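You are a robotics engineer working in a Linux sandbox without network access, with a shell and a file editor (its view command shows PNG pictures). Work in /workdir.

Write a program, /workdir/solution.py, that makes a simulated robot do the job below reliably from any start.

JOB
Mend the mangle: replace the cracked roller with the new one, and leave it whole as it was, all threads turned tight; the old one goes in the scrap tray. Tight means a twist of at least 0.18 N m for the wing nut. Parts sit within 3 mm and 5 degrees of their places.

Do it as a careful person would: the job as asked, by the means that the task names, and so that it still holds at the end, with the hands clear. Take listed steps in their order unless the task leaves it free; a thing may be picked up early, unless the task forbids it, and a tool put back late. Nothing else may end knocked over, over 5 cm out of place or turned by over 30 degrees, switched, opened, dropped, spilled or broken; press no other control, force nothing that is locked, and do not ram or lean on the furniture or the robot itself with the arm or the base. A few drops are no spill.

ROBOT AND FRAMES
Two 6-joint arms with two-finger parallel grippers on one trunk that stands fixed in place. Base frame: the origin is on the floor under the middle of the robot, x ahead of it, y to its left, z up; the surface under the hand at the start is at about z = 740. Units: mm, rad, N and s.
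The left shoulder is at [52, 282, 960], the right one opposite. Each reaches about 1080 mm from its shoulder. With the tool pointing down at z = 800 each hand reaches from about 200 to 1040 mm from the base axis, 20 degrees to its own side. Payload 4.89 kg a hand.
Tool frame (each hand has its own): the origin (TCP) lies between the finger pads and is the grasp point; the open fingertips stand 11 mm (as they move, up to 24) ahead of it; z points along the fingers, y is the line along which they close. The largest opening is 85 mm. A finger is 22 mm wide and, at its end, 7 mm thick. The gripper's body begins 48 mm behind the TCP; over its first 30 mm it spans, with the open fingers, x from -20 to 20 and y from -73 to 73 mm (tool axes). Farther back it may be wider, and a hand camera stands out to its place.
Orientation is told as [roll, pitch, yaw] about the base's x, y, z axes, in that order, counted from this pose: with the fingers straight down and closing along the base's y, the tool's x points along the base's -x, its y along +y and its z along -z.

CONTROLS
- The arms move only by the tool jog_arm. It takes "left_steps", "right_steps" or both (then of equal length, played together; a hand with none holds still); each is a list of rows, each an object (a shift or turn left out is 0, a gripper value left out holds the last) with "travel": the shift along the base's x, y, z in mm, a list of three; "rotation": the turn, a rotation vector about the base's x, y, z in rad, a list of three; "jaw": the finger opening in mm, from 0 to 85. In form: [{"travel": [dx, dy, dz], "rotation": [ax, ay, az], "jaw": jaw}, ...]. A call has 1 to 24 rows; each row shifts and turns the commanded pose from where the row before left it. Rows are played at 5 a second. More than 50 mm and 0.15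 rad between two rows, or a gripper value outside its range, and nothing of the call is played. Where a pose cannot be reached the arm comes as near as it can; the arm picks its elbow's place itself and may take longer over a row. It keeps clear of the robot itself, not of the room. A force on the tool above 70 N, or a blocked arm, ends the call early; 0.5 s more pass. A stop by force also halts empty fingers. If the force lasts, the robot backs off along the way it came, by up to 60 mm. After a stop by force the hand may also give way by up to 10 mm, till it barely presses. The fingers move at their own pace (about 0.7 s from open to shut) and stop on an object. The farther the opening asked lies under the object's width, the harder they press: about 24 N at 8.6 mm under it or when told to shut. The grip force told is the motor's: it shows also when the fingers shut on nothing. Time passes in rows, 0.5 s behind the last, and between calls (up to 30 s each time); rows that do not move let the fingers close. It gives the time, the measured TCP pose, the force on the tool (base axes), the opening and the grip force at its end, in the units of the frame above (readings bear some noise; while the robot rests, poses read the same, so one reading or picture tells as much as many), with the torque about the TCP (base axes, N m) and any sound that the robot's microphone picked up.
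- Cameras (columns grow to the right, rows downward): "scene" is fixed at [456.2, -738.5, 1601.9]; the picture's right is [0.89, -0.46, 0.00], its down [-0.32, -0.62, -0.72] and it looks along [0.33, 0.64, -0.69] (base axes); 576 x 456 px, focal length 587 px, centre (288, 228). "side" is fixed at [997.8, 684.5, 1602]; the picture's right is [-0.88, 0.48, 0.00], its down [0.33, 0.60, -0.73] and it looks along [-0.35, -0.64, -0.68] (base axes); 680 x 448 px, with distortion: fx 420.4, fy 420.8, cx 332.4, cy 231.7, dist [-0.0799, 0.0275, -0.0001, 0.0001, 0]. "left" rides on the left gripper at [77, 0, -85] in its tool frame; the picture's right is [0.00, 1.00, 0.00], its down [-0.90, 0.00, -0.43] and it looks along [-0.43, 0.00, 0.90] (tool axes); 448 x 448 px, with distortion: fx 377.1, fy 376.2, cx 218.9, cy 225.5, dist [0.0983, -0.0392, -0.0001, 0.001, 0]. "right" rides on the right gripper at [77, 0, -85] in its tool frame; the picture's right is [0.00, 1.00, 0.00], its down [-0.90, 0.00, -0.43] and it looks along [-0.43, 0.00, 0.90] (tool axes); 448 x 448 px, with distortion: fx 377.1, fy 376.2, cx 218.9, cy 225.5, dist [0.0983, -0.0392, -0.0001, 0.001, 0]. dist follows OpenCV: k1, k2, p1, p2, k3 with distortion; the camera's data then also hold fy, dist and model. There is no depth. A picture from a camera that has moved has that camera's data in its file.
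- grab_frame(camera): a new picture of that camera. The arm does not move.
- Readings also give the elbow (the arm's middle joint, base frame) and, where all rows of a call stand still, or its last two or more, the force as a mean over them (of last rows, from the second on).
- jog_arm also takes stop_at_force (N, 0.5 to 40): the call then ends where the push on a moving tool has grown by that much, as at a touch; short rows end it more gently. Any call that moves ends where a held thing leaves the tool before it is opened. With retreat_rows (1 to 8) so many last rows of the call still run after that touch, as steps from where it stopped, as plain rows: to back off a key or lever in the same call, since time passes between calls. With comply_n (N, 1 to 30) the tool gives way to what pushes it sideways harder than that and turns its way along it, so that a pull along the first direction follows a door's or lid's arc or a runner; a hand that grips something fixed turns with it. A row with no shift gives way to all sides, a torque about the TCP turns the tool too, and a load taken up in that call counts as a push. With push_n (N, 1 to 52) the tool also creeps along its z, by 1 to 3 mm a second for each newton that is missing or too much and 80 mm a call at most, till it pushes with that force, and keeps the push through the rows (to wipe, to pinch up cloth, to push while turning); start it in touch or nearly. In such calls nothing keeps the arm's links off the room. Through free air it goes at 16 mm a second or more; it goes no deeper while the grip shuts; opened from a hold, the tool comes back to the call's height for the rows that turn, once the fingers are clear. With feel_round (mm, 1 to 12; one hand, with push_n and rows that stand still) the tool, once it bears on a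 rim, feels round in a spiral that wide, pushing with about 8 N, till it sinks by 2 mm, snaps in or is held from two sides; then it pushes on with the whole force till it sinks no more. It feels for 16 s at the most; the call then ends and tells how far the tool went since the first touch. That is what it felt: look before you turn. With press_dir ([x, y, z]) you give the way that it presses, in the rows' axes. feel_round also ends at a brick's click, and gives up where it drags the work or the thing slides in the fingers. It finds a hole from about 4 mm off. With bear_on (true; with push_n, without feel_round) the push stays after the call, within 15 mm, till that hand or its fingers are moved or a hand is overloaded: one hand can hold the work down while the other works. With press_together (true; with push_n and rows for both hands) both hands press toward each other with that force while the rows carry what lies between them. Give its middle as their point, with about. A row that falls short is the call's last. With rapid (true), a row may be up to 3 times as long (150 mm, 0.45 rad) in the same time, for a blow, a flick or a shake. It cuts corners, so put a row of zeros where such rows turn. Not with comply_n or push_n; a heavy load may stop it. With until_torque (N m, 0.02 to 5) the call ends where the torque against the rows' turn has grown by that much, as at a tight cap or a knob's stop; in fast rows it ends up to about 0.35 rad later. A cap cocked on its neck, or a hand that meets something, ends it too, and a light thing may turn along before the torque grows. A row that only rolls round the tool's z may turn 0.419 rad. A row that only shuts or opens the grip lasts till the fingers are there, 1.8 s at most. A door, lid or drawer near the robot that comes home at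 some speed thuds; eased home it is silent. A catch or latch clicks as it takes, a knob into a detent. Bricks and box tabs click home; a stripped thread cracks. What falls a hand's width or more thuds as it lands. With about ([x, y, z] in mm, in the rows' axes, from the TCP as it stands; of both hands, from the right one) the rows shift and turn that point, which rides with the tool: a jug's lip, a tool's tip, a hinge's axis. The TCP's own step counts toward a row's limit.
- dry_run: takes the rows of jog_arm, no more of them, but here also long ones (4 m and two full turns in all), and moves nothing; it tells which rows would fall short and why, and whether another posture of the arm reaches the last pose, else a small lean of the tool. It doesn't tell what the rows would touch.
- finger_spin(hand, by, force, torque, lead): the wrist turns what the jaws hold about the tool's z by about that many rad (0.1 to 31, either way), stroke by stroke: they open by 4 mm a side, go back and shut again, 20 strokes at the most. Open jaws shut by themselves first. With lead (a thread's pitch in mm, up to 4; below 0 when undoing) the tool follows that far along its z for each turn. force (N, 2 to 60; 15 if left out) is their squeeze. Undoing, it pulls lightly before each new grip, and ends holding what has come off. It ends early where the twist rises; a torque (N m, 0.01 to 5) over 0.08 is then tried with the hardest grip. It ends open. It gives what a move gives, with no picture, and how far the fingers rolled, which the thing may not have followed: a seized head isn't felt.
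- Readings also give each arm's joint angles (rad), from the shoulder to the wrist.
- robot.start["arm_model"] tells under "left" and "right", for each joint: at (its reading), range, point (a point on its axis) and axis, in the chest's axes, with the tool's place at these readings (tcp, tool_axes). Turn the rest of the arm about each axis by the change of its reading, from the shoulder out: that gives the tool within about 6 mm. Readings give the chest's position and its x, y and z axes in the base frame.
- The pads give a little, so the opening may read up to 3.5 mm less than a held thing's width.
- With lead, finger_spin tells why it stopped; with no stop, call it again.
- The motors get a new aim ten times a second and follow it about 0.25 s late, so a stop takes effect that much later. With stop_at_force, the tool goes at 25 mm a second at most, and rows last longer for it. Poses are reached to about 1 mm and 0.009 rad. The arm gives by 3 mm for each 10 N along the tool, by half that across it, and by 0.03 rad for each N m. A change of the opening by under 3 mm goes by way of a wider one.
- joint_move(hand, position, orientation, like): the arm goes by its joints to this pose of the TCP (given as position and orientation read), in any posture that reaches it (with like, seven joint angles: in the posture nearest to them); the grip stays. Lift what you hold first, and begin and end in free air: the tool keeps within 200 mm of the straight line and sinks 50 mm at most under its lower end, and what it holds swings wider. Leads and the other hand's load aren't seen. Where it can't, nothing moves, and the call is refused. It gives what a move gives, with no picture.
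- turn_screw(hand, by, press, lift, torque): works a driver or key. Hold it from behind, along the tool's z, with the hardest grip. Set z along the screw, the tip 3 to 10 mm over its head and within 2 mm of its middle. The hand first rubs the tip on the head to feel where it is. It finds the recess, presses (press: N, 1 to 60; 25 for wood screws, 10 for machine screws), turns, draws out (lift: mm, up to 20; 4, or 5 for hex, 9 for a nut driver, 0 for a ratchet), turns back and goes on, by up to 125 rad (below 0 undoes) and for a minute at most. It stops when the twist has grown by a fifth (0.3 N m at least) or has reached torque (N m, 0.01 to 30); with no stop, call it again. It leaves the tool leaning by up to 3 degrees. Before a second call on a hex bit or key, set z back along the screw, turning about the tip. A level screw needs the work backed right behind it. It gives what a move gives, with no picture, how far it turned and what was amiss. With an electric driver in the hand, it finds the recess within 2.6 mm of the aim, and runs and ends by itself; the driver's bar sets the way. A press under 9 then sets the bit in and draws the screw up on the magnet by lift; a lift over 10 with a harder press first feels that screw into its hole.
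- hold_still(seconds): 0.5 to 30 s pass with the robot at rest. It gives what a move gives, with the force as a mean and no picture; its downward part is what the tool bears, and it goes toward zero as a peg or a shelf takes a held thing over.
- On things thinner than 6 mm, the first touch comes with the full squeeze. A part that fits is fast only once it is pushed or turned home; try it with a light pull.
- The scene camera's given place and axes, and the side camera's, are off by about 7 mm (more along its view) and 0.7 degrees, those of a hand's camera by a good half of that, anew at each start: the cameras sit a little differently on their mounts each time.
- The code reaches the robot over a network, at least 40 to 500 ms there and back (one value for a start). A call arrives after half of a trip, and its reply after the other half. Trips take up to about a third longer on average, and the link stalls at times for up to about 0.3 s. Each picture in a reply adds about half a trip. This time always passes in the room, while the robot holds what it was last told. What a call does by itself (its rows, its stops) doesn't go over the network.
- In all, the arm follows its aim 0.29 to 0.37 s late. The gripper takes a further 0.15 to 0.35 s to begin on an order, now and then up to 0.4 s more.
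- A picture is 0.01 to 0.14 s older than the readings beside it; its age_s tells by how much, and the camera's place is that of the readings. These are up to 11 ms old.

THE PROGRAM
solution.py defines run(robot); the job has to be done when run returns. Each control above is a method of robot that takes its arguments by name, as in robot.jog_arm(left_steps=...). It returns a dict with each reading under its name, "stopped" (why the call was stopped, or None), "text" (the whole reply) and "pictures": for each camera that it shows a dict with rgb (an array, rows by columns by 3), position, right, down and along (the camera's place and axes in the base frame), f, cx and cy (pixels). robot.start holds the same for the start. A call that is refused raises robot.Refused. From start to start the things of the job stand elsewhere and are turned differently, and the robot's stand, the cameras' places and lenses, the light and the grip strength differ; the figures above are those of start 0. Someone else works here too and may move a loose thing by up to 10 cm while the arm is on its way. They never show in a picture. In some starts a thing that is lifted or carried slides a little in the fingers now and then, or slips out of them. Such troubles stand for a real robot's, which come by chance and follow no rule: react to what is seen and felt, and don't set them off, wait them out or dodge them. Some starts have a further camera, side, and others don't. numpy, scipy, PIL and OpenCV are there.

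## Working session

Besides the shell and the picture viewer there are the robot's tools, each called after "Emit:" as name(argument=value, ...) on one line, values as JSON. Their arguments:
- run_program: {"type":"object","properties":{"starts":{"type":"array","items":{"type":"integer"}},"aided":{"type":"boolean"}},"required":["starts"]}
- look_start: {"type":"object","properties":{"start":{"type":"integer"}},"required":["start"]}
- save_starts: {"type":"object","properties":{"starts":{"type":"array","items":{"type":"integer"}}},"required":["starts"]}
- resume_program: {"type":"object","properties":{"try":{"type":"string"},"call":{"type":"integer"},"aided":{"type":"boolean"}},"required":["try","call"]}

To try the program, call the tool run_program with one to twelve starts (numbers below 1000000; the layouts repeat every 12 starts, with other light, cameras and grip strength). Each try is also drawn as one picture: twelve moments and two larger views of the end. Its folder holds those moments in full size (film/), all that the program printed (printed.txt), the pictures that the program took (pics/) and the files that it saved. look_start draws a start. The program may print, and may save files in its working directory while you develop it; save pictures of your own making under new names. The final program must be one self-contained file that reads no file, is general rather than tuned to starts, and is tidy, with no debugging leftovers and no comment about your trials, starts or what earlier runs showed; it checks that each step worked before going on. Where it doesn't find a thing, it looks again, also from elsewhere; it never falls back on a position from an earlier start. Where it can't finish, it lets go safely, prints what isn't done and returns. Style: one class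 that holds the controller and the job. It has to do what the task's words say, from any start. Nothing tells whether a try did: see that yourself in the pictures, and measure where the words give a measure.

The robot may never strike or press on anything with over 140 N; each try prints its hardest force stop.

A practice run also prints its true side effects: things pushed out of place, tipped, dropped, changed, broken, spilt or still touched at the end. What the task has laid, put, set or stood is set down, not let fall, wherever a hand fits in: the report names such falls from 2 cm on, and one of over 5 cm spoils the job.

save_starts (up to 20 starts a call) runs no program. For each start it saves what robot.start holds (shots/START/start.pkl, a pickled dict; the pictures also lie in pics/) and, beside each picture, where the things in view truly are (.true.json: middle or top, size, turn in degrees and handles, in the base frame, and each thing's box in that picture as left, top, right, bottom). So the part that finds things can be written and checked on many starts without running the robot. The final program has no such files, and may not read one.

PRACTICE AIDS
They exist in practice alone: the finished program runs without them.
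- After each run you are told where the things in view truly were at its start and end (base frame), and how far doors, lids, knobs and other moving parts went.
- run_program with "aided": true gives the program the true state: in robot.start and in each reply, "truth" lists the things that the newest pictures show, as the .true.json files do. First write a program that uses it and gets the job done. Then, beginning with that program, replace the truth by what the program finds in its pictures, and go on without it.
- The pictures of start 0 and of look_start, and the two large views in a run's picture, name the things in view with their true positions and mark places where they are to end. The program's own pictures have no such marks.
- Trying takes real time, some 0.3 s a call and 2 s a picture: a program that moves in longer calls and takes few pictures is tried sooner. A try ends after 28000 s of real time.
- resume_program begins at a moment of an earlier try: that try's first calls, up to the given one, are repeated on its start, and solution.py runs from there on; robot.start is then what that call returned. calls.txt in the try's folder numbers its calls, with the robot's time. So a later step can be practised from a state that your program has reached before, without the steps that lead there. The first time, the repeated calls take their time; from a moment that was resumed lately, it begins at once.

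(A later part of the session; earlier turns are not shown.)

Emit:
run_program(starts=[144,145,146,147,148,149,150,151,152,153,154,155])

```text
start 144: the program ran to its end; ended at 1345 s after 712 calls; force stops 0; side effects: none; picture: runs/034_start144/film.png
truly, at the start (base frame, mm): new roller middle [727.0, 363.0, 765.0], turned 6.0 degrees; bearing block middle [744.0, 112.0, 870.0], turned -90.0 degrees; bearing block middle [744.0, -112.0, 870.0], turned -90.0 degrees; leaf spring middle [744.0, 0.0, 902.0], turned -90.0 degrees; top bar middle [744.0, 0.0, 923.0], turned -90.0 degrees; wing nut middle [726.0, 112.0, 942.0], turned -90.0 degrees; wing nut middle [762.0, -112.0, 942.0], turned -90.0 degrees; cracked roller middle [744.0, 0.0, 843.0], turned -90.0 degrees; scrap top [874.0, -310.0, 744.0], turned -90.0 degrees; mangle crank middle [744.0, -9.0, 798.0], turned to 0.0 degrees (shut 0.0, open 360.0)
truly, at the end (base frame, mm): new roller middle [745.0, 1.0, 843.0], turned -90.0 degrees; bearing block middle [744.0, 112.0, 869.0], turned -90.0 degrees; bearing block middle [744.0, -111.0, 869.0], turned -90.0 degrees; leaf spring middle [744.0, 1.0, 902.0], turned -90.0 degrees; top bar middle [744.0, 1.0, 923.0], turned -90.0 degrees; wing nut middle [726.0, 112.0, 942.0], turned 43.0 degrees; wing nut middle [762.0, -112.0, 942.0], turned -111.0 degrees; cracked roller middle [875.0, -308.0, 765.0], turned -90.0 degrees; scrap top [874.0, -310.0, 744.0], turned -90.0 degrees
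truly, parts that move: mangle crank turns from 0 (shut) to 360 (open) degrees: 0 at the start, 0 to 0 on the way, 0 at the end
Setback: the wing nut slipped.
The mangle is mended.

start 145: the program ran to its end; ended at 1449 s after 721 calls; force stops 0; side effects: none; picture: runs/034_start145/film.png
truly, at the start (base frame, mm): new roller middle [749.0, 163.0, 761.0], turned -20.0 degrees; bearing block middle [794.0, 62.0, 870.0], turned -90.0 degrees; bearing block middle [794.0, -162.0, 870.0], turned -90.0 degrees; leaf spring middle [794.0, -50.0, 902.0], turned -90.0 degrees; top bar middle [794.0, -50.0, 923.0], turned -90.0 degrees; wing nut middle [776.0, 62.0, 942.0], turned -90.0 degrees; wing nut middle [812.0, -162.0, 942.0], turned -90.0 degrees; cracked roller middle [794.0, -50.0, 843.0], turned -90.0 degrees; scrap top [924.0, -360.0, 744.0], turned -90.0 degrees
truly, at the end (base frame, mm): new roller middle [794.0, -49.0, 842.0], turned -90.0 degrees; bearing block middle [795.0, 62.0, 869.0], turned -90.0 degrees; bearing block middle [795.0, -162.0, 869.0], turned -90.0 degrees; leaf spring middle [794.0, -51.0, 901.0], turned -90.0 degrees; top bar middle [795.0, -51.0, 923.0], turned -90.0 degrees; wing nut middle [776.0, 62.0, 942.0], turned 40.0 degrees; wing nut middle [812.0, -162.0, 942.0], turned -115.0 degrees; cracked roller middle [923.0, -358.0, 765.0], turned -90.0 degrees; scrap top [924.0, -360.0, 744.0], turned -90.0 degrees
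truly, parts that move: mangle crank turns from 0 (shut) to 360 (open) degrees: 0 at the start, 0 to 0 on the way, 0 at the end
Setback: the bearing block slipped.
Setback: the wing nut slipped.
The mangle is mended.

start 146: the program ran to its end; ended at 1404 s after 740 calls; force stops 0; side effects: none; picture: runs/034_start146/film.png
truly, at the start (base frame, mm): new roller middle [718.0, 373.0, 761.0], turned 105.0 degrees; bearing block middle [794.0, 162.0, 870.0], turned -90.0 degrees; bearing block middle [794.0, -62.0, 870.0], turned -90.0 degrees; leaf spring middle [794.0, 50.0, 902.0], turned -90.0 degrees; top bar middle [794.0, 50.0, 923.0], turned -90.0 degrees; wing nut middle [776.0, 162.0, 942.0], turned -90.0 degrees; wing nut middle [812.0, -62.0, 942.0], turned -90.0 degrees; cracked roller middle [794.0, 50.0, 843.0], turned -90.0 degrees; scrap top [924.0, -260.0, 744.0], turned -90.0 degrees
truly, at the end (base frame, mm): new roller middle [795.0, 49.0, 842.0], turned 90.0 degrees; bearing block middle [794.0, 162.0, 869.0], turned -90.0 degrees; bearing block middle [794.0, -62.0, 869.0], turned -90.0 degrees; leaf spring middle [793.0, 51.0, 901.0], turned -90.0 degrees; top bar middle [795.0, 49.0, 923.0], turned -90.0 degrees; wing nut middle [776.0, 162.0, 942.0], turned 48.0 degrees; wing nut middle [812.0, -62.0, 942.0], turned -109.0 degrees; cracked roller middle [923.0, -262.0, 765.0], turned -90.0 degrees; scrap top [924.0, -260.0, 744.0], turned -90.0 degrees
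truly, parts that move: mangle crank turns from 0 (shut) to 360 (open) degrees: 0 at the start, 0 to 0 on the way, 0 at the end
The mangle is mended.

start 147: the program ran to its end; ended at 1392 s after 699 calls; force stops 0; side effects: none; picture: runs/034_start147/film.png
truly, at the start (base frame, mm): new roller middle [1000.0, 303.0, 765.0], turned -24.0 degrees; bearing block middle [794.0, 62.0, 870.0], turned -90.0 degrees; bearing block middle [794.0, -162.0, 870.0], turned -90.0 degrees; leaf spring middle [794.0, -50.0, 902.0], turned -90.0 degrees; top bar middle [794.0, -50.0, 923.0], turned -90.0 degrees; wing nut middle [776.0, 62.0, 942.0], turned -90.0 degrees; wing nut middle [812.0, -162.0, 942.0], turned -90.0 degrees; cracked roller middle [794.0, -50.0, 843.0], turned -90.0 degrees; scrap top [924.0, -360.0, 744.0], turned -90.0 degrees
truly, at the end (base frame, mm): new roller middle [795.0, -50.0, 842.0], turned -90.0 degrees; bearing block middle [795.0, 62.0, 869.0], turned -90.0 degrees; bearing block middle [795.0, -162.0, 869.0], turned -90.0 degrees; leaf spring middle [795.0, -51.0, 901.0], turned -90.0 degrees; top bar middle [795.0, -49.0, 923.0], turned -90.0 degrees; wing nut middle [776.0, 62.0, 942.0], turned 35.0 degrees; wing nut middle [812.0, -162.0, 942.0], turned -116.0 degrees; cracked roller middle [927.0, -360.0, 765.0], turned -90.0 degrees; scrap top [924.0, -360.0, 744.0], turned -90.0 degrees
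truly, parts that move: mangle crank turns from 0 (shut) to 360 (open) degrees: 0 at the start, 0 to 0 on the way, 0 at the end
The mangle is mended.

start 148: the program ran to its end; ended at 1493 s after 794 calls; force stops 0; side effects: none; picture: runs/034_start148/film.png
truly, at the start (base frame, mm): new roller middle [941.0, 333.0, 761.0], turned -80.0 degrees; bearing block middle [744.0, 62.0, 870.0], turned -90.0 degrees; bearing block middle [744.0, -162.0, 870.0], turned -90.0 degrees; leaf spring middle [744.0, -50.0, 902.0], turned -90.0 degrees; top bar middle [744.0, -50.0, 923.0], turned -90.0 degrees; wing nut middle [726.0, 62.0, 942.0], turned -90.0 degrees; wing nut middle [762.0, -162.0, 942.0], turned -90.0 degrees; cracked roller middle [744.0, -50.0, 843.0], turned -90.0 degrees; scrap top [874.0, -360.0, 744.0], turned -90.0 degrees
truly, at the end (base frame, mm): new roller middle [743.0, -52.0, 843.0], turned -90.0 degrees; bearing block middle [745.0, -162.0, 870.0], turned -90.0 degrees; leaf spring middle [745.0, -51.0, 902.0], turned -90.0 degrees; top bar middle [744.0, -50.0, 923.0], turned -90.0 degrees; wing nut middle [726.0, 62.0, 942.0], turned 36.0 degrees; wing nut middle [762.0, -162.0, 942.0], turned -115.0 degrees; cracked roller middle [871.0, -359.0, 765.0], turned -90.0 degrees; scrap top [874.0, -360.0, 744.0], turned -90.0 degrees
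truly, parts that move: mangle crank turns from 0 (shut) to 360 (open) degrees: 0 at the start, 0 to 0 on the way, 0 at the end
Setback: the top bar slipped.
Setback: the bearing block is no longer where it was.
The mangle is mended.

start 149: the program ran to its end; ended at 1558 s after 736 calls; force stops 0; side effects: none; picture: runs/034_start149/film.png
truly, at the start (base frame, mm): new roller middle [850.0, 205.0, 761.0], turned -111.0 degrees; bearing block middle [694.0, 262.0, 870.0], turned -90.0 degrees; bearing block middle [694.0, 38.0, 870.0], turned -90.0 degrees; leaf spring middle [694.0, 150.0, 902.0], turned -90.0 degrees; top bar middle [694.0, 150.0, 923.0], turned -90.0 degrees; wing nut middle [676.0, 262.0, 942.0], turned -90.0 degrees; wing nut middle [712.0, 38.0, 942.0], turned -90.0 degrees; cracked roller middle [694.0, 150.0, 843.0], turned -90.0 degrees; scrap top [824.0, -160.0, 744.0], turned -90.0 degrees; mangle crank middle [694.0, 141.0, 798.0], turned to 0.0 degrees (shut 0.0, open 360.0)
truly, at the end (base frame, mm): new roller middle [694.0, 150.0, 843.0], turned -90.0 degrees; bearing block middle [695.0, 263.0, 870.0], turned -90.0 degrees; bearing block middle [695.0, 38.0, 870.0], turned -90.0 degrees; top bar middle [694.0, 149.0, 923.0], turned -90.0 degrees; wing nut middle [676.0, 262.0, 942.0], turned 50.0 degrees; wing nut middle [712.0, 38.0, 942.0], turned -98.0 degrees; cracked roller middle [822.0, -161.0, 765.0], turned -90.0 degrees; scrap top [824.0, -160.0, 744.0], turned -90.0 degrees
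truly, parts that move: mangle crank turns from 0 (shut) to 360 (open) degrees: 0 at the start, 0 to 0 on the way, 0 at the end
Setback: the new roller slipped.
The mangle is mended.

start 150: the program ran to its end; ended at 1356 s after 691 calls; force stops 0; side effects: none; picture: runs/034_start150/film.png
truly, at the start (base frame, mm): new roller middle [724.0, 155.0, 761.0], turned 35.0 degrees; bearing block middle [794.0, 62.0, 870.0], turned -90.0 degrees; bearing block middle [794.0, -162.0, 870.0], turned -90.0 degrees; leaf spring middle [794.0, -50.0, 902.0], turned -90.0 degrees; top bar middle [794.0, -50.0, 923.0], turned -90.0 degrees; wing nut middle [776.0, 62.0, 942.0], turned -90.0 degrees; wing nut middle [812.0, -162.0, 942.0], turned -90.0 degrees; cracked roller middle [794.0, -50.0, 843.0], turned -90.0 degrees; scrap top [924.0, -360.0, 744.0], turned -90.0 degrees
truly, at the end (base frame, mm): new roller middle [795.0, -49.0, 843.0], turned 90.0 degrees; bearing block middle [794.0, 61.0, 869.0], turned -90.0 degrees; bearing block middle [794.0, -163.0, 869.0], turned -90.0 degrees; leaf spring middle [794.0, -51.0, 902.0], turned -90.0 degrees; top bar middle [794.0, -50.0, 923.0], turned -90.0 degrees; wing nut middle [776.0, 62.0, 942.0], turned 42.0 degrees; wing nut middle [812.0, -162.0, 942.0], turned -119.0 degrees; cracked roller middle [924.0, -359.0, 765.0], turned -90.0 degrees; scrap top [924.0, -360.0, 744.0], turned -90.0 degrees
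truly, parts that move: mangle crank turns from 0 (shut) to 360 (open) degrees: 0 at the start, 0 to 0 on the way, 0 at the end
The mangle is mended.

start 151: the program ran to its end; ended at 1420 s after 756 calls; force stops 0; side effects: none; picture: runs/034_start151/film.png
truly, at the start (base frame, mm): new roller middle [754.0, 267.0, 761.0], turned 60.0 degrees; bearing block middle [594.0, 262.0, 870.0], turned -90.0 degrees; bearing block middle [594.0, 38.0, 870.0], turned -90.0 degrees; leaf spring middle [594.0, 150.0, 902.0], turned -90.0 degrees; top bar middle [594.0, 150.0, 923.0], turned -90.0 degrees; wing nut middle [576.0, 262.0, 942.0], turned -90.0 degrees; wing nut middle [612.0, 38.0, 942.0], turned -90.0 degrees; cracked roller middle [594.0, 150.0, 843.0], turned -90.0 degrees; scrap top [724.0, -160.0, 744.0], turned -90.0 degrees; mangle crank middle [594.0, 141.0, 798.0], turned to 0.0 degrees (shut 0.0, open 360.0); roller rest middle [724.0, 460.0, 757.0], turned -90.0 degrees
truly, at the end (base frame, mm): new roller middle [593.0, 149.0, 842.0], turned 90.0 degrees; bearing block middle [594.0, 262.0, 869.0], turned -90.0 degrees; bearing block middle [595.0, 38.0, 869.0], turned -90.0 degrees; top bar middle [595.0, 150.0, 923.0], turned -90.0 degrees; wing nut middle [576.0, 262.0, 942.0], turned 52.0 degrees; wing nut middle [612.0, 38.0, 942.0], turned -97.0 degrees; cracked roller middle [721.0, -162.0, 765.0], turned -90.0 degrees; scrap top [724.0, -160.0, 744.0], turned -90.0 degrees
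truly, parts that move: mangle crank turns from 0 (shut) to 360 (open) degrees: 0 at the start, 0 to 0 on the way, 0 at the end
The mangle is mended.

start 152: the program ran to its end; ended at 1395 s after 735 calls; force stops 0; side effects: none; picture: runs/034_start152/film.png
truly, at the start (base frame, mm): new roller middle [693.0, 486.0, 761.0], turned -32.0 degrees; bearing block middle [694.0, 262.0, 870.0], turned -90.0 degrees; bearing block middle [694.0, 38.0, 870.0], turned -90.0 degrees; leaf spring middle [694.0, 150.0, 902.0], turned -90.0 degrees; top bar middle [694.0, 150.0, 923.0], turned -90.0 degrees; wing nut middle [676.0, 262.0, 942.0], turned -90.0 degrees; wing nut middle [712.0, 38.0, 942.0], turned -90.0 degrees; cracked roller middle [694.0, 150.0, 843.0], turned -90.0 degrees; scrap top [824.0, -160.0, 744.0], turned -90.0 degrees; mangle crank middle [694.0, 141.0, 798.0], turned to 0.0 degrees (shut 0.0, open 360.0)
truly, at the end (base frame, mm): new roller middle [695.0, 150.0, 842.0], turned -90.0 degrees; bearing block middle [695.0, 262.0, 869.0], turned -90.0 degrees; top bar middle [694.0, 150.0, 923.0], turned -90.0 degrees; wing nut middle [676.0, 262.0, 942.0], turned 52.0 degrees; wing nut middle [712.0, 38.0, 942.0], turned -99.0 degrees; cracked roller middle [826.0, -161.0, 765.0], turned -90.0 degrees; scrap top [824.0, -161.0, 744.0], turned -90.0 degrees
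truly, parts that move: mangle crank turns from 0 (shut) to 360 (open) degrees: 0 at the start, 0 to 0 on the way, 0 at the end
Setback: the leaf spring slipped.
The mangle is mended.

start 153: the program ran to its end; ended at 1555 s after 715 calls; force stops 0; side effects: none; picture: runs/034_start153/film.png
truly, at the start (base frame, mm): new roller middle [776.0, 452.0, 764.0], turned -166.0 degrees; bearing block middle [744.0, 262.0, 870.0], turned -90.0 degrees; bearing block middle [744.0, 38.0, 870.0], turned -90.0 degrees; top bar middle [744.0, 150.0, 923.0], turned -90.0 degrees; wing nut middle [726.0, 262.0, 942.0], turned -90.0 degrees; wing nut middle [762.0, 38.0, 942.0], turned -90.0 degrees; cracked roller middle [744.0, 150.0, 843.0], turned -90.0 degrees; scrap top [874.0, -160.0, 744.0], turned -90.0 degrees
truly, at the end (base frame, mm): new roller middle [745.0, 149.0, 842.0], turned -90.0 degrees; bearing block middle [744.0, 262.0, 869.0], turned -90.0 degrees; bearing block middle [744.0, 37.0, 869.0], turned -90.0 degrees; top bar middle [743.0, 150.0, 923.0], turned -90.0 degrees; wing nut middle [726.0, 262.0, 942.0], turned 50.0 degrees; wing nut middle [762.0, 38.0, 942.0], turned -103.0 degrees; cracked roller middle [873.0, -161.0, 765.0], turned -90.0 degrees; scrap top [874.0, -160.0, 744.0], turned -90.0 degrees
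truly, parts that move: mangle crank turns from 0 (shut) to 360 (open) degrees: 0 at the start, 0 to 0 on the way, 0 at the end
The mangle is mended.

start 154: the program ran to its end; ended at 1474 s after 739 calls; force stops 0; side effects: none; picture: runs/034_start154/film.png
truly, at the start (base frame, mm): new roller middle [880.0, 469.0, 764.0], turned 0.0 degrees; bearing block middle [794.0, 262.0, 870.0], turned -90.0 degrees; bearing block middle [794.0, 38.0, 870.0], turned -90.0 degrees; leaf spring middle [794.0, 150.0, 902.0], turned -90.0 degrees; top bar middle [794.0, 150.0, 923.0], turned -90.0 degrees; wing nut middle [776.0, 262.0, 942.0], turned -90.0 degrees; wing nut middle [812.0, 38.0, 942.0], turned -90.0 degrees; cracked roller middle [794.0, 150.0, 843.0], turned -90.0 degrees; scrap top [924.0, -160.0, 744.0], turned -90.0 degrees
truly, at the end (base frame, mm): new roller middle [794.0, 150.0, 842.0], turned -90.0 degrees; bearing block middle [795.0, 263.0, 869.0], turned -90.0 degrees; bearing block middle [795.0, 37.0, 869.0], turned -90.0 degrees; leaf spring middle [795.0, 150.0, 901.0], turned -90.0 degrees; top bar middle [794.0, 149.0, 923.0], turned -90.0 degrees; wing nut middle [776.0, 262.0, 942.0], turned 56.0 degrees; wing nut middle [812.0, 38.0, 942.0], turned 40.0 degrees; cracked roller middle [922.0, -162.0, 765.0], turned -89.0 degrees; scrap top [924.0, -160.0, 744.0], turned -90.0 degrees
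truly, parts that move: mangle crank turns from 0 (shut) to 360 (open) degrees: 0 at the start, 0 to 0 on the way, 0 at the end
Setback: the bearing block is no longer where it was.
The mangle is mended.

start 155: the program ran to its end; ended at 1464 s after 688 calls; force stops 0; side effects: none; picture: runs/034_start155/film.png
truly, at the start (base frame, mm): new roller middle [817.0, 290.0, 760.0], turned 93.0 degrees; bearing block middle [744.0, 162.0, 870.0], turned -90.0 degrees; bearing block middle [744.0, -62.0, 870.0], turned -90.0 degrees; leaf spring middle [744.0, 50.0, 902.0], turned -90.0 degrees; top bar middle [744.0, 50.0, 923.0], turned -90.0 degrees; wing nut middle [726.0, 162.0, 942.0], turned -90.0 degrees; wing nut middle [762.0, -62.0, 942.0], turned -90.0 degrees; cracked roller middle [744.0, 50.0, 843.0], turned -90.0 degrees; scrap top [874.0, -260.0, 744.0], turned -90.0 degrees
truly, at the end (base frame, mm): new roller middle [745.0, 51.0, 842.0], turned 90.0 degrees; bearing block middle [745.0, 163.0, 869.0], turned -90.0 degrees; bearing block middle [745.0, -62.0, 869.0], turned -90.0 degrees; leaf spring middle [745.0, 50.0, 901.0], turned -90.0 degrees; top bar middle [744.0, 50.0, 923.0], turned -90.0 degrees; wing nut middle [726.0, 162.0, 942.0], turned -136.0 degrees; wing nut middle [762.0, -62.0, 942.0], turned -109.0 degrees; cracked roller middle [871.0, -260.0, 765.0], turned -90.0 degrees; scrap top [874.0, -260.0, 744.0], turned -90.0 degrees
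truly, parts that move: mangle crank turns from 0 (shut) to 360 (open) degrees: 0 at the start, 0 to 0 on the way, 0 at the end
The mangle is mended.
```

```bash
cd /workdir && cat src/a_geom.py src/b_parts.py
```

```text
"""Mend the mangle: swap the cracked roller for the new one and put all back together.

Every thing is a union of convex pieces of known size. Things are found by matching their
outlines in the hand cameras' pictures, and the same shapes keep the hands from hitting them.
Poses are 4x4 matrices in the base frame; units are mm, rad, N and N m.
"""
from contextlib import suppress
from functools import lru_cache
from itertools import islice, product
from types import SimpleNamespace

import cv2
import numpy as np
from scipy.spatial import ConvexHull
from scipy.spatial.transform import Rotation

PI = np.pi
X, Y, Z = np.eye(3)
BOTH = (1, -1)


def changed(record, **changes):
    return SimpleNamespace(**{**vars(record), **changes})


# ---------------------------------------------------------------- poses

def shift(vector):
    pose = np.eye(4)
    pose[:3, 3] = vector
    return pose


def turn(rotation_vector):
    pose = np.eye(4)
    pose[:3, :3] = cv2.Rodrigues(np.asarray(rotation_vector, float))[0]
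    return pose


def inverse(pose):
    return np.linalg.inv(pose)


def place_of(pose):
    return pose[:3, 3].copy()


def transform(pose, points):
    return np.asarray(points) @ pose[:3, :3].T + pose[:3, 3]


def length(vector):
    return np.linalg.norm(vector, axis=-1)


def unit(vector):
    return vector / (np.linalg.norm(vector, axis=-1, keepdims=True) + 1e-9)


def rotation_between(start, end):
    return Rotation.from_matrix(end[:3, :3] @ start[:3, :3].T).as_rotvec()


def angle_between(a, b):
    return np.arccos(np.clip(unit(a) @ unit(b), -1, 1))


def swing(a, b):
    """The rotation vector that takes direction a to direction b the shortest way."""
    return unit(np.cross(a, b)) * angle_between(a, b)


# ---------------------------------------------------------------- shapes

def box(xs, ys, zs):
    return np.array(list(product(xs, ys, zs)), float)


def rod(axis, centre, *rings, sides=20):
    """A round piece along a main axis; each ring is (place along the axis, radius)."""
    angles = np.arange(sides) * 2 * PI / sides
    circle = np.outer(np.cos(angles), np.roll(axis, 1)) + np.outer(np.sin(angles), np.roll(axis, 2))
    return np.vstack([centre + along * axis + radius * circle for along, radius in rings])


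def hull(*pieces):
    return np.vstack(pieces)


def pair(*pieces):
    """The pieces, and their copies half a turn round the z axis."""
    return [piece * (side, side, 1) for piece in pieces for side in BOTH]


def depths(shape, points):
    """How far each point lies outside the shape; below zero inside it."""
    heights = points @ shape.planes[:, :3].T + shape.planes[:, 3]
    return np.maximum.reduceat(heights, shape.firsts, axis=1).min(axis=1)


def solid(pieces, spacing):
    """Convex pieces as planes, points along their edges and spots on their faces."""
    planes, edges, spots = [], [], []
    for corners in pieces:
        body = ConvexHull(corners)
        normals = body.equations[:, :3]
        planes.append(np.unique(body.equations.round(5), axis=0))
        for face, triangle in enumerate(corners[body.simplices]):
            area = length(np.cross(*(triangle[1:] - triangle[0]))) / 2
            for k in range(int(area / (2 * spacing) ** 2 + face * 0.618 % 1)):
                u, v = np.sqrt((k * 0.755 + 0.45) % 1), (k * 0.570 + 0.5) % 1
                spots.append(((1 - u, u * v, u - u * v) @ triangle, normals[face]))
            for corner, other in enumerate(body.neighbors[face]):
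                if other > face and normals[face] @ normals[other] < 0.9999:
                    a, b = np.delete(triangle, corner, axis=0)
                    count = max(1, round(length(b - a) / spacing))
                    edges += [(a + (b - a) * (k + 0.5) / count, unit(b - a), normals[face], normals[other])
                              for k in range(count)]
    shape = SimpleNamespace(pieces=pieces, planes=np.vstack(planes), corners=np.vstack(pieces),
                            firsts=np.cumsum([0] + [len(p) for p in planes[:-1]]))
    edges, spots = np.array(edges), np.array(spots)
    for a, b in ((2, 3), (3, 2)):
        edges = edges[depths(shape, edges[:, 0] + 0.3 * edges[:, a] - 0.1 * edges[:, b]) > 0]
    shape.spots = spots[depths(shape, spots[:, 0] + 0.3 * spots[:, 1]) > 0]
    shape.points, shape.tangents, shape.normals = edges[:, 0], edges[:, 1], edges[:, 2:]
    shape.sharp = (edges[:, 2] * edges[:, 3]).sum(axis=1) < 0.75
    shape.radius = length(shape.corners).max()
    return shape


def hidden(shape, points, eye):
    """Which of the points the shape hides from the eye, all in the shape's frame."""
    result = np.zeros(len(points), bool)
    near = length(np.cross(eye, unit(points - eye))) < shape.radius
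    if near.any():
        at_point = (points[near] @ shape.planes[:, :3].T + shape.planes[:, 3] + 0.1).astype(np.float32)
        slope = (shape.planes[:, :3] @ eye + shape.planes[:, 3]).astype(np.float32) - at_point
        crossing = -at_point / np.where(slope == 0, 1e-6, slope)
        enter = np.maximum.reduceat(np.where(slope < 0, crossing, 0), shape.firsts, axis=1)
        leave = np.minimum.reduceat(np.where(slope < 0, 1, crossing), shape.firsts, axis=1)
        result[near] = (np.maximum(enter, 0) < np.minimum(leave, 1)).any(axis=1)
    return result


def gap(shape, pose, other, other_pose):
    """About how far two shapes are apart; below zero where they overlap."""
    nearest = 60.0
    for a, b, relative in ((shape, other, inverse(other_pose) @ pose), (other, shape, inverse(pose) @ other_pose)):
        points = transform(relative, a.points)
        close = ((points > b.corners.min(axis=0) - 30) & (points < b.corners.max(axis=0) + 30)).all(axis=1)
        if close.any():
            nearest = min(nearest, depths(b, points[close]).min())
    return nearest


def lowest(shape, pose):
    return transform(pose, shape.corners)[:, 2].min()


# ---------------------------------------------------------------- the mangle and its parts
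# The mangle's frame stands on the table under its middle, with y along the rollers and z up.
# Each part has its own frame in its middle, turned as it sits in the mangle.

STUD = np.array([-18.0, 112.0, 0.0])
FRAME_TOP = 175.3
STUD_TOP = 200.6
PITCH = 1.0
THREAD = 6.0
HALF_TURN = turn(PI * Z)

UPRIGHT = (102.5, 121.6)
FRAME = [box((-70, 70), (-134, 134), (0, 14.4)), rod(Y, 60.4 * Z, (-98.7, 21), (98.7, 21), sides=28)] + pair(
    hull(box((-49.8, 49.8), UPRIGHT, (14.4, 23.6)), box((-26.8, 26.8), UPRIGHT, (59.4,))),
    box((-26.8, 26.8), UPRIGHT, (59.4, 94.5)),
    *[hull(box((8.5 * side, 26.8 * side), UPRIGHT, (94.5, 168.2)),
           box((11.4 * side, 26.8 * side), (103.5, 120.6), (FRAME_TOP,))) for side in BOTH])
STUDS = pair(rod(Z, STUD, (FRAME_TOP, 3), (STUD_TOP, 3), sides=10))
CRANK = [rod(Y, 60 * Z, (-141, 8), (-122, 8), sides=12), box((-9, 9), (-149, -141), (17, 70)),
         rod(Y, 24 * Z, (-190, 7), (-149, 7), sides=12)]
ROLLER = [rod(Y, 0, (-99.6, 19), (-97.8, 21), (97.8, 21), (99.6, 19), sides=24),
          rod(Y, 0, (-125.6, 8), (125.6, 8), sides=12)]
BLOCK = [box((-7.9, 7.9), (-10.9, 10.9), (-2.2, 18.7)),
         hull(box((-8, 8), (-9, 9), (-16, -2.2)), box((-6, 6), (-7.5, 7.5), (-19,)))
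         ] + pair(box((-14, 14), (10.9, 14.6), (-2.2, 18.7)))
LEAF = [box((-7.2, 7.2), (y,), (z - 4.2, z)) for y, z in ((13.7, 4.9), (40, 2.3), (65, -2.5), (90, -9), (120, -9))]
SPRING = [box((-10.6, 10.6), (-13.7, 13.7), (-2.8, 13))] + pair(
    box((-13.3, 13.3), (92.9, 99.1), (-13.2, -9)), *[hull(a, b) for a, b in zip(LEAF, LEAF[1:])])
BAR_HOLES = pair(rod(Z, STUD, (-8.2, 4.1), (8.2, 4.1), sides=12))
BAR = [box((-27, 27), (-135, 135), (-8, 8))] + BAR_HOLES
WING = ((6, -9.4), (9.3, -9.4), (18.8, 3.1), (17.9, 11), (11.9, 11), (6, 0.7))
NUT = [rod(Z, 0, (-11, 8.5), (1.2, 6.8), sides=24), rod(Z, 0, (-11.2, 3.4), (1.4, 3.4), sides=12)] + pair(
    hull(*[box((-1.9, 1.9), (y,), (z,)) for y, z in WING]))
TRAY_FLOOR = 4
TRAY = [box((-46, 46), (-141, 141), (0, TRAY_FLOOR))] + pair(
    hull(box((43, 46), (-141, 141), (0,)), box((45, 49.5), (-144.5, 144.5), (25,))),
    hull(box((-46, 46), (138, 141), (0,)), box((-49.5, 49.5), (140, 144.5), (25,))))

# Colours are ranges of log brightness, redness and yellowness, counted from the table's.
STEEL = ((-2.2, -0.07, -0.22), (-0.2, 0.10, 0.16))
REDDENED_STEEL = ((-1.6, -0.07, -0.22), (-0.2, 0.65, 0.42))
WOOD = ((-1.6, 0.07, 0.11), (0.5, 0.20, 0.36))
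BLACK = ((-4.0, -0.15, -0.38), (-0.8, 0.05, 0.06))
YELLOW = ((-2.2, 0.14, 0.40), (0.6, 0.42, 0.95))
WHITE = ((-0.9, -0.06, -0.22), (0.8, 0.03, -0.02))
RED = ((-2.5, 0.80, 0.20), (0.2, 2.20, 1.20))
TABLE = ((-0.9, -0.03, -0.05), (0.6, 0.04, 0.08))


def grips(point, closing, width, opening, depth, cost=0.0, leans=None, corners=(0,)):
    """Ways to take hold at a point of a part: tool poses in the part's frame.

    The point lies depth ahead of the TCP, and by one of corners to the side on the pads."""
    start = -Z if abs(closing @ Z) < 0.95 else X
    approach = unit(start - (start @ closing) * closing)
    straight = shift(point)
    straight[:3, :3] = np.column_stack([np.cross(closing, approach), closing, approach])
    leans = np.arange(0, 360, 7.5) if leans is None else leans
    return [SimpleNamespace(pose=straight @ turn(np.radians(lean) * Y) @ side @ shift((corner, 0, -depth)),
                            point=np.array(point), width=width, least=width - 4.5, opening=opening,
                            cost=cost + abs(corner) / 50)
            for lean in leans for side in (np.eye(4), HALF_TURN) for corner in corners]


def pinches(thing):
    """Rough grips on a small thing from all round: it turns in the fingers, but can be moved."""
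    found = []
    for yaw in np.arange(0, PI, PI / 12):
        closing = turn(yaw * Z)[:3, 0] @ thing.pose[:3, :3]
        low, high = np.sort(thing.shape.corners @ closing)[[0, -1]]
        found += grips(closing * (low + high) / 2, closing, round(high - low), round(high - low) + 8, 20, 2,
                       corners=(0, -7, 7))
    return [changed(grip, least=0) for grip in found]


def kind(pieces, spacing, colour, rests=(), fitting=(), spare=()):
    """A kind of thing: its shape, the other ways it may lie, and its grips for fitting and for rescue."""
    shape = solid(pieces, spacing)
    is_long = bool(shape.radius > 50)
    step = 4 if is_long else 15
    lies = []
    for rest in [np.eye(4)] + [turn(np.radians(rest)) for rest in rests]:
        rest = shift(-lowest(shape, rest) * Z) @ rest
        lies += [turn(np.radians(yaw) * Z) @ rest for yaw in range(0, 180 if abs(rest[2, 2]) > 0.99 else 360, step)]
    ups = np.unique(np.round([lie[2, :3] * (side, side, 1) for lie in lies for side in BOTH], 6), axis=0)
    return dict(pieces=pieces, shape=shape, colour=colour, lies=lies, ups=ups, cell=spacing * 0.7, is_long=is_long,
                fitting_grips=list(fitting), all_grips=list(fitting) + list(spare))


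def leaning_lies(thing, pitch):
    """Ways for a long thing to lean on something at this pitch, with one end on the table."""
    rolls = (0,) if thing.pieces is ROLLER else range(0, 180, 45) if thing.pieces is BAR else range(0, 360, 90)
    rests = [turn(np.radians(pitch) * X) @ turn(np.radians(roll) * Y) for roll in rolls]
    return [shift(-lowest(thing.shape, rest) * Z) @ turn(np.radians(yaw) * Z) @ rest
            for rest in rests for yaw in range(0, 360, 6)]


LEANS = (0, -15, 15, -30, 30)
ROLLS = [turn(np.radians(angle) * Y) for angle in LEANS + (-45, 45)]
ROLLER_WAYS = dict(
    fitting=[grip for roll in ROLLS for y in (0, -14, 14)
             for grip in grips(y * Y, roll[:3, 0], 42, 58, 10, abs(y) / 20, LEANS + (-45, 45))],
    spare=[grip for roll in ROLLS for y in (0, -45, 45)
           for grip in grips(y * Y, roll[:3, 0], 42, 50, 19, 1 + abs(y) / 40, LEANS + (-45, 45))])
KINDS = {
    "new roller": kind(ROLLER, 4, WHITE, **ROLLER_WAYS),
    "cracked roller": kind(ROLLER, 4, YELLOW, **ROLLER_WAYS),
    "bearing block": kind(
        BLOCK, 2, YELLOW, (180 * X, 90 * X, 90 * Y, 69 * Y), grips(8 * Z, Y, 29, 44, 19, leans=LEANS[:3]),
        grips(7 * Z, Y, 29, 44, 14, 0.3) + grips(4 * Z, Y, 29, 40, 19, 0.5)
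        + grips((0, 12, 8), X, 28, 42, 14, 0.6) + grips((0, -12, 8), X, 28, 42, 14, 0.6)),
    "leaf spring": kind(
        SPRING, 4, BLACK, (180 * Y, 98 * Y), grips(5 * Z, X, 22, 44, 16, leans=LEANS),
        grips(5 * Z, X, 22, 34, 21, 0.5) + grips(5 * Z, Z, 16, 36, 18, 0.5)
        + [grip for side in BOTH for grip in grips((0, 45 * side, -1), X, 14, 32, 19, 0.7)
           + grips((0, 78 * side, -8), X, 14, 28, 21, 1.2)
           + grips((0, 52 * side, -2), unit(Z + 0.19 * side * Y), 4, 24, 19, 0.9)]),
    "top bar": kind(
        BAR, 4, WOOD, (180 * Y, 90 * Y), grips(0 * Y, X, 54, 74, 15, leans=LEANS),
        [grip for y in (0, -35, 35, -70, 70) for depth, cost in ((15, 0.2), (21, 0.9))
         for grip in grips(y * Y, X, 54, 72, depth, cost + abs(y) / 70)]
        + [grip for x in (-15, 15) for y in (0, -35, 35) for grip in grips((x, y, 0), Z, 16, 36, 12, abs(y) / 70)]),
    "wing nut": kind(
        NUT, 1.5, STEEL, (97 * Y, 180 * Y), grips(6 * Z, X, 4, 26, 21.3, leans=(0,)),
        grips(5 * Z, Y, 37, 52, 18.4, 0.3, corners=(0, -7, 7)) + grips(5 * Z, Y, 37, 52, 20, 0.9, corners=(0, -7, 7))
        + grips(-6 * Z, X, 16, 30, 19, 0.7)),
    "scrap tray": kind(TRAY, 5, RED),
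}


@lru_cache(maxsize=None)
def hand_shape(opening, with_wrist=False):
    """The gripper in its tool frame, and if asked the room that camera and wrist may take."""
    half = opening / 2
    tip = np.interp(opening, (16, 28, 42, 54, 70, 85), (24.1, 23.6, 22.1, 20.3, 16.5, 11))
    pieces = pair(box((-11, 11), (half, half + 7.5), (tip, tip - 39)),
                  hull(box((-8, 8), (half + 7, half + 12), (tip - 6,)),
                       box((-8, 8), (half + 7, half + 16), (tip - 39,))),
                  hull(box((-15, 15), (half + 4, half + 18), (tip - 39,)),
                       box((-15, 15), (half + 4, half + 36), (tip - 50, tip - 60)), box((-20, 20), (5, 68), (-80,))))
    pieces += [box((-20, 20), (-40, 40), (-48, -80)), rod(Z, 0, (-70, 39), (-290, 46), sides=12),
               box((-60, -30), (-25, 25), (-62, -112))]
    if with_wrist:
        pieces += [box((35, 97), (-24, 24), (-74, -125)), rod(Z, 0, (-205, 135), (-290, 135), sides=12)]
    return solid(pieces, 6)
```

```bash
cd /workdir && cat src/c_vis.py
```

```text
# ---------------------------------------------------------------- pictures

TINT_GAIN = np.array([1, 2, 2], np.float32)
FAINT_EDGE = 0.05
REACHES = (13, 10, 7, 5, 4, 3, 2, 2)


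def camera_pose(picture):
    pose = shift(picture["position"])
    pose[:3, :3] = np.column_stack([picture["right"], picture["down"], picture["along"]])
    return pose


def plain_colour(rgb):
    """The colour of the picture's widest plain stretches; from above the table, that is the table's."""
    smooth = cv2.GaussianBlur(np.log(rgb.astype(np.float32) + 20), (0, 0), 1.5)
    even = cv2.morphologyEx(smooth, cv2.MORPH_GRADIENT, np.ones((3, 3))).max(axis=2) < 0.06
    room = cv2.distanceTransform(even.astype(np.uint8), cv2.DIST_L2, 3)
    return np.median(rgb[room >= np.percentile(room, 65)], axis=0)


def make_view(picture, pose, table_colour, hands):
    """A picture as brightness and two tints, with the bare table at (1, 0, 0) and the hands masked."""
    balanced = cv2.GaussianBlur(picture["rgb"].astype(np.float32), (0, 0), 0.7) / table_colour
    mix = np.array([[1 / 3, 1 / 3, 1 / 3], [1, -1, 0], [0.5, 0.5, -1]])
    view = SimpleNamespace(image=(balanced @ mix.T).astype(np.float32), pose=pose,
                           masked=np.zeros(balanced.shape[:2], np.uint8),
                           focal=np.array([picture["f"], picture.get("fy", picture["f"])]),
                           centre=np.array([picture["cx"], picture["cy"]]) - 0.5,
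                           lens=picture.get("dist", np.zeros(5)))
    for shape, tool in hands:
        for piece in shape.pieces:
            corners = transform(tool, piece)
            if transform(inverse(pose), corners)[:, 2].min() > 5:
                cv2.fillConvexPoly(view.masked, cv2.convexHull(project(view, corners).astype(np.int32)), 255)
    view.masked = cv2.dilate(view.masked, np.ones((7, 7)))
    view.masked[:4] = view.masked[-4:] = view.masked[:, :4] = view.masked[:, -4:] = 255
    return view


def project(view, points):
    local = (points - view.pose[:3, 3]) @ view.pose[:3, :3]
    flat = np.clip(local[..., :2] / np.maximum(local[..., 2:], 1), -9, 9)
    x, y = flat[..., 0], flat[..., 1]
    k1, k2, p1, p2, k3 = view.lens
    r2 = np.minimum(x * x + y * y, 1)
    scale = 1 + r2 * (k1 + r2 * (k2 + r2 * k3)) + 2 * (p1 * y + p2 * x)
    return np.stack([x * scale + p2 * r2, y * scale + p1 * r2], axis=-1) * view.focal + view.centre


def sample(image, pixels):
    return cv2.remap(image, pixels.astype(np.float32), None, cv2.INTER_LINEAR, borderMode=cv2.BORDER_REPLICATE)


def in_sight(view, points, screens):
    """Which points the view shows; screens are the (shape, pose) of what may stand in the way."""
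    u, v = np.clip(project(view, points).round().astype(int), 0, np.array(view.masked.shape[::-1]) - 1).T
    seen = view.masked[v, u] == 0
    for shape, pose in screens:
        back = inverse(pose)
        seen[seen] = ~hidden(shape, transform(back, points[seen]), transform(back, place_of(view.pose)))
    return seen


def outline(shape, pose, eye, creases):
    """Points and tangents of the shape's contour as seen from the eye, with or without its creases."""
    eye = transform(inverse(pose), eye)
    facing = np.einsum("nkj,nj->nk", shape.normals, eye - shape.points) > 0
    keep = (facing[:, 0] != facing[:, 1]) | (facing[:, 0] & shape.sharp & creases)
    keep[keep] = ~hidden(shape, shape.points[keep], eye)
    return transform(pose, shape.points[keep]), shape.tangents[keep] @ pose[:3, :3].T


def face_spots(shape, pose, eye):
    eye = transform(inverse(pose), eye)
    facing = (shape.spots[:, 1] * unit(eye - shape.spots[:, 0])).sum(axis=1) > 0.3
    return transform(pose, shape.spots[facing, 0])


def edge_weight(square_step, brightness):
    return square_step / (square_step + FAINT_EDGE ** 2 * (0.15 + brightness))


def edge_offsets(view, points, tangents, reach):
    """Look across each edge point for the picture's edge, up to reach pixels away.

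    Gives its offset in pixels, its weight from 0 to 1, and the offset that a shift of 1 mm causes."""
    pixels = project(view, points)
    per_mm = project(view, points[:, None] + np.eye(3)) - pixels[:, None]
    along = unit(np.einsum("nj,njk->nk", tangents, per_mm))
    across = along[:, ::-1] * (1, -1)
    steps = np.arange(-reach - 4, reach + 5)
    line = pixels[:, None] + steps[:, None] * across[:, None]
    profile = sum(sample(view.image, line + side * along[:, None]) for side in (-1, 0, 1)) / 3
    rise = (profile[:, 2:] - profile[:, :-2]) * TINT_GAIN
    slope = length(rise)
    crisp = np.minimum(slope[:, 3:-3], length(rise[:, 3:-3] - (rise[:, :-6] + rise[:, 6:]) / 2))
    before, here, after = slope[:, 2:-4], slope[:, 3:-3], slope[:, 4:-2]
    weight = edge_weight(crisp ** 2, profile[:, 4:-4, 0]) * (here > before) * (here >= after)
    offset = steps[4:-4] + np.clip((after - before) / (2 * np.maximum(2 * here - before - after, 1e-6)), -1, 1)
    merit = weight * crisp ** 0.3 * np.exp(-(offset / reach) ** 2)
    best = np.arange(len(points)), merit.argmax(axis=1)
    return offset[best], weight[best], np.einsum("njk,nk->nj", per_mm, across)


def twist_rows(frame, points, gradients):
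    """How the edge offsets change as the points shift and turn with the frame, in its own axes."""
    return np.hstack([gradients @ frame[:3, :3], np.cross(points - frame[:3, 3], gradients) @ frame[:3, :3]])


def twist_between(start, end):
    return np.concatenate([place_of(end) - place_of(start), rotation_between(start, end)]).reshape(2, 3).dot(
        start[:3, :3]).ravel()


def twisted(pose, twist):
    return pose @ shift(twist[:3]) @ turn(twist[3:])


def edge_terms(view, shape, pose, screens, reach):
    """The shape's visible edge points in a view, with their offsets, robust weights and gradients."""
    points, tangents = outline(shape, pose, place_of(view.pose), True)
    seen = in_sight(view, points, screens)
    if not seen.any():
        return np.zeros((0, 3)), np.zeros(0), np.zeros(0), np.zeros((0, 3))
    offsets, weights, gradients = edge_offsets(view, points[seen], tangents[seen], reach)
    return points[seen], offsets, weights / (1 + (offsets / (0.35 * reach)) ** 2), gradients


def fit(shape, pose, views, screens, slack, frame=None, widest=7):
    """Pull the shape onto the edges in the views, from up to widest pixels away.

    Slack tells how far it is likely to be off along and about the axes of the frame."""
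    start = shift(place_of(pose)) if frame is None else frame
    frame, relative = start, inverse(start) @ pose
    stiffness = 1 / np.square(slack)
    for reach in REACHES[REACHES.index(widest):]:
        matrix, pull = np.diag(stiffness), -stiffness * twist_between(start, frame)
        for view in views:
            points, offsets, weights, gradients = edge_terms(view, shape, frame @ relative, screens, reach)
            rows = twist_rows(frame, points, gradients)
            matrix += (rows.T * weights) @ rows
            pull += (rows.T * weights) @ offsets
        frame = twisted(frame, np.linalg.solve(matrix, pull))
    return frame @ relative


def likeness(pixels, colour):
    """How well each pixel goes with the colour, from 0 to 1."""
    bright = pixels[..., :1] + 0.03
    values = np.concatenate([np.log(bright), pixels[..., 1:] / bright], axis=-1)
    return np.exp(-np.square((values - np.clip(values, *colour)) / (0.3, 0.05, 0.08)).sum(axis=-1))


def support(shape, pose, views, screens, colour=None, enough=0.4):
    """How well the views bear out the shape at this pose, from 0 to 1; weak views and weak ends count most.

    It is marked down unless the shares of its outline that the views show add up to enough."""
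    marks, shares = [], []
    for view in views:
        points, tangents = outline(shape, pose, place_of(view.pose), shape.radius < 50)
        seen = in_sight(view, points, screens)
        if seen.sum() < max(8, min(enough, 0.15) * len(seen)):
            continue
        offsets, weights, gradients = edge_offsets(view, points[seen], tangents[seen], 2)
        hits = weights * np.exp(-np.square(offsets / np.maximum(1.5, 0.9 * length(gradients))))
        along = transform(inverse(pose), points[seen])[:, 1] / shape.corners[:, 1].max()
        ends = [hits[side * along > 0.7].mean() for side in BOTH if (side * along > 0.7).sum() > 8]
        mark = (hits.mean() + min(ends + [hits.mean()])) / 2
        if colour:
            spots = face_spots(shape, pose, place_of(view.pose))
            spots = spots[in_sight(view, spots, screens)]
            match = likeness(sample(view.image, project(view, spots)[None]), colour).mean() if len(spots) else 0.5
            mark *= min(1, 0.3 + match)
        marks.append(mark)
        shares.append(seen.mean())
    if not marks:
        return 0.0
    shown = np.interp(sum(shares), (0, enough), (0.4, 1))
    return shown * np.exp(np.average(np.log(np.add(marks, 0.01)), weights=shares))


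def edge_maps(image):
    """How crisp an edge lies near each pixel, for eight directions across it."""
    crisp = (image - cv2.GaussianBlur(image, (0, 0), 3)) * TINT_GAIN
    du, dv = (cv2.Sobel(crisp, -1, *order, scale=0.25) for order in ((1, 0), (0, 1)))
    uu, vv, uv = (du * du).sum(axis=2), (dv * dv).sum(axis=2), (du * dv).sum(axis=2)
    strength = edge_weight(uu + vv, image[..., 0])
    direction = np.arctan2(2 * uv, uu - vv) / 2
    return [cv2.GaussianBlur(strength * np.cos(direction - k * PI / 8) ** 4, (0, 0), 0.8) for k in range(8)]


def sweep(view, thing, tile, size=0):
    """Slide the thing's outlines over a square tile of a level surface: (mark, pose) for each way to lie."""
    eye, cell = place_of(view.pose), thing.cell
    span, rim = max(8, int(size / 2 / cell)) + 1, int(1.6 * thing.shape.radius / cell)
    middle = tile + thing.lies[0][2, 3] * Z
    axis = np.arange(-span - rim, span + rim + 1) * cell
    pixels = project(view, middle + axis[None, :, None] * X + axis[:, None, None] * Y)
    plan = sample(view.image, pixels)
    maps = edge_maps(plan) + [likeness(plan, thing.colour)]
    maps = np.where(sample(view.masked, pixels) == 0, maps, 0.15).astype(np.float32)

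    def flatten(points):
        return (eye + (points - eye) * (middle[2] - eye[2]) / (points[:, 2:] - eye[2]) - middle)[:, :2] / cell

    def mean_over(layers, points, most):
        cells = np.clip(flatten(points).round().astype(int), -rim, rim) + rim
        chosen = list(zip(layers, cells))[::len(cells) // most + 1]
        return sum(maps[k, v:v + 2 * span + 1, u:u + 2 * span + 1] for k, (u, v) in chosen) / len(chosen)

    found = []
    for lie in thing.lies:
        pose = shift(tile) @ lie
        points, tangents = outline(thing.shape, pose, eye, not thing.is_long)
        along = flatten(points + tangents) - flatten(points)
        layers = np.round(np.arctan2(along[:, 0], -along[:, 1]) * 8 / PI).astype(int) % 8
        spots = face_spots(thing.shape, pose, eye)
        marks = mean_over(layers, points, 120) * (0.4 + 0.6 * mean_over([8] * len(spots), spots, 30))
        v, u = np.unravel_index(marks.argmax(), marks.shape)
        found.append((marks[v, u], shift(((u - span) * cell, (v - span) * cell, 0)) @ pose))
    return found


def apart(thing, pose, other):
    """How far the thing's ends and top move from one pose to the other, either way round."""
    marks = np.array([thing.shape.radius * Y, -thing.shape.radius * Y, (0 if thing.pieces is ROLLER else 20) * Z])
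    return min(length(transform(pose, marks) - transform(other @ side, marks)).max()
               for side in (np.eye(4), HALF_TURN))


def distinct(thing, found, count, spacing=None):
    """The best poses among (mark, pose) pairs, leaving out near copies."""
    poses = []
    for _, pose in sorted(found, key=lambda item: -item[0]):
        if all(apart(thing, pose, other) > (spacing or 6 * thing.cell) for other in poses):
            poses.append(pose)
            if len(poses) == count:
                break
    return poses


def search(view, thing, areas, most_places=5, handicap=lambda place: 0):
    """Rough poses of the thing in a view, lying in one of the level areas (middle, half width)."""
    size = 50 * thing.cell + 40
    found = []
    for middle, half in areas:
        count = int(np.ceil(2 * half / size))
        for u, v in product((np.arange(count) - (count - 1) / 2) * size, repeat=2):
            tile = middle + u * X + v * Y
            if in_sight(view, tile + box((-1, 0, 1), (-1, 0, 1), (0,)) * size / 3, []).any():
                found += [(mark, np.append(pose[:2, 3], tile[2])) for mark, pose in sweep(view, thing, tile, size)]
    places = []
    for _, place in sorted(found, key=lambda item: handicap(item[1]) - item[0]):
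        if len(places) < most_places and all(length(place - other) > thing.shape.radius / 2 for other in places):
            places.append(place)
    return [pose for rank, place in enumerate(places)
            for pose in distinct(thing, sweep(view, thing, place), 6 - rank)]
```

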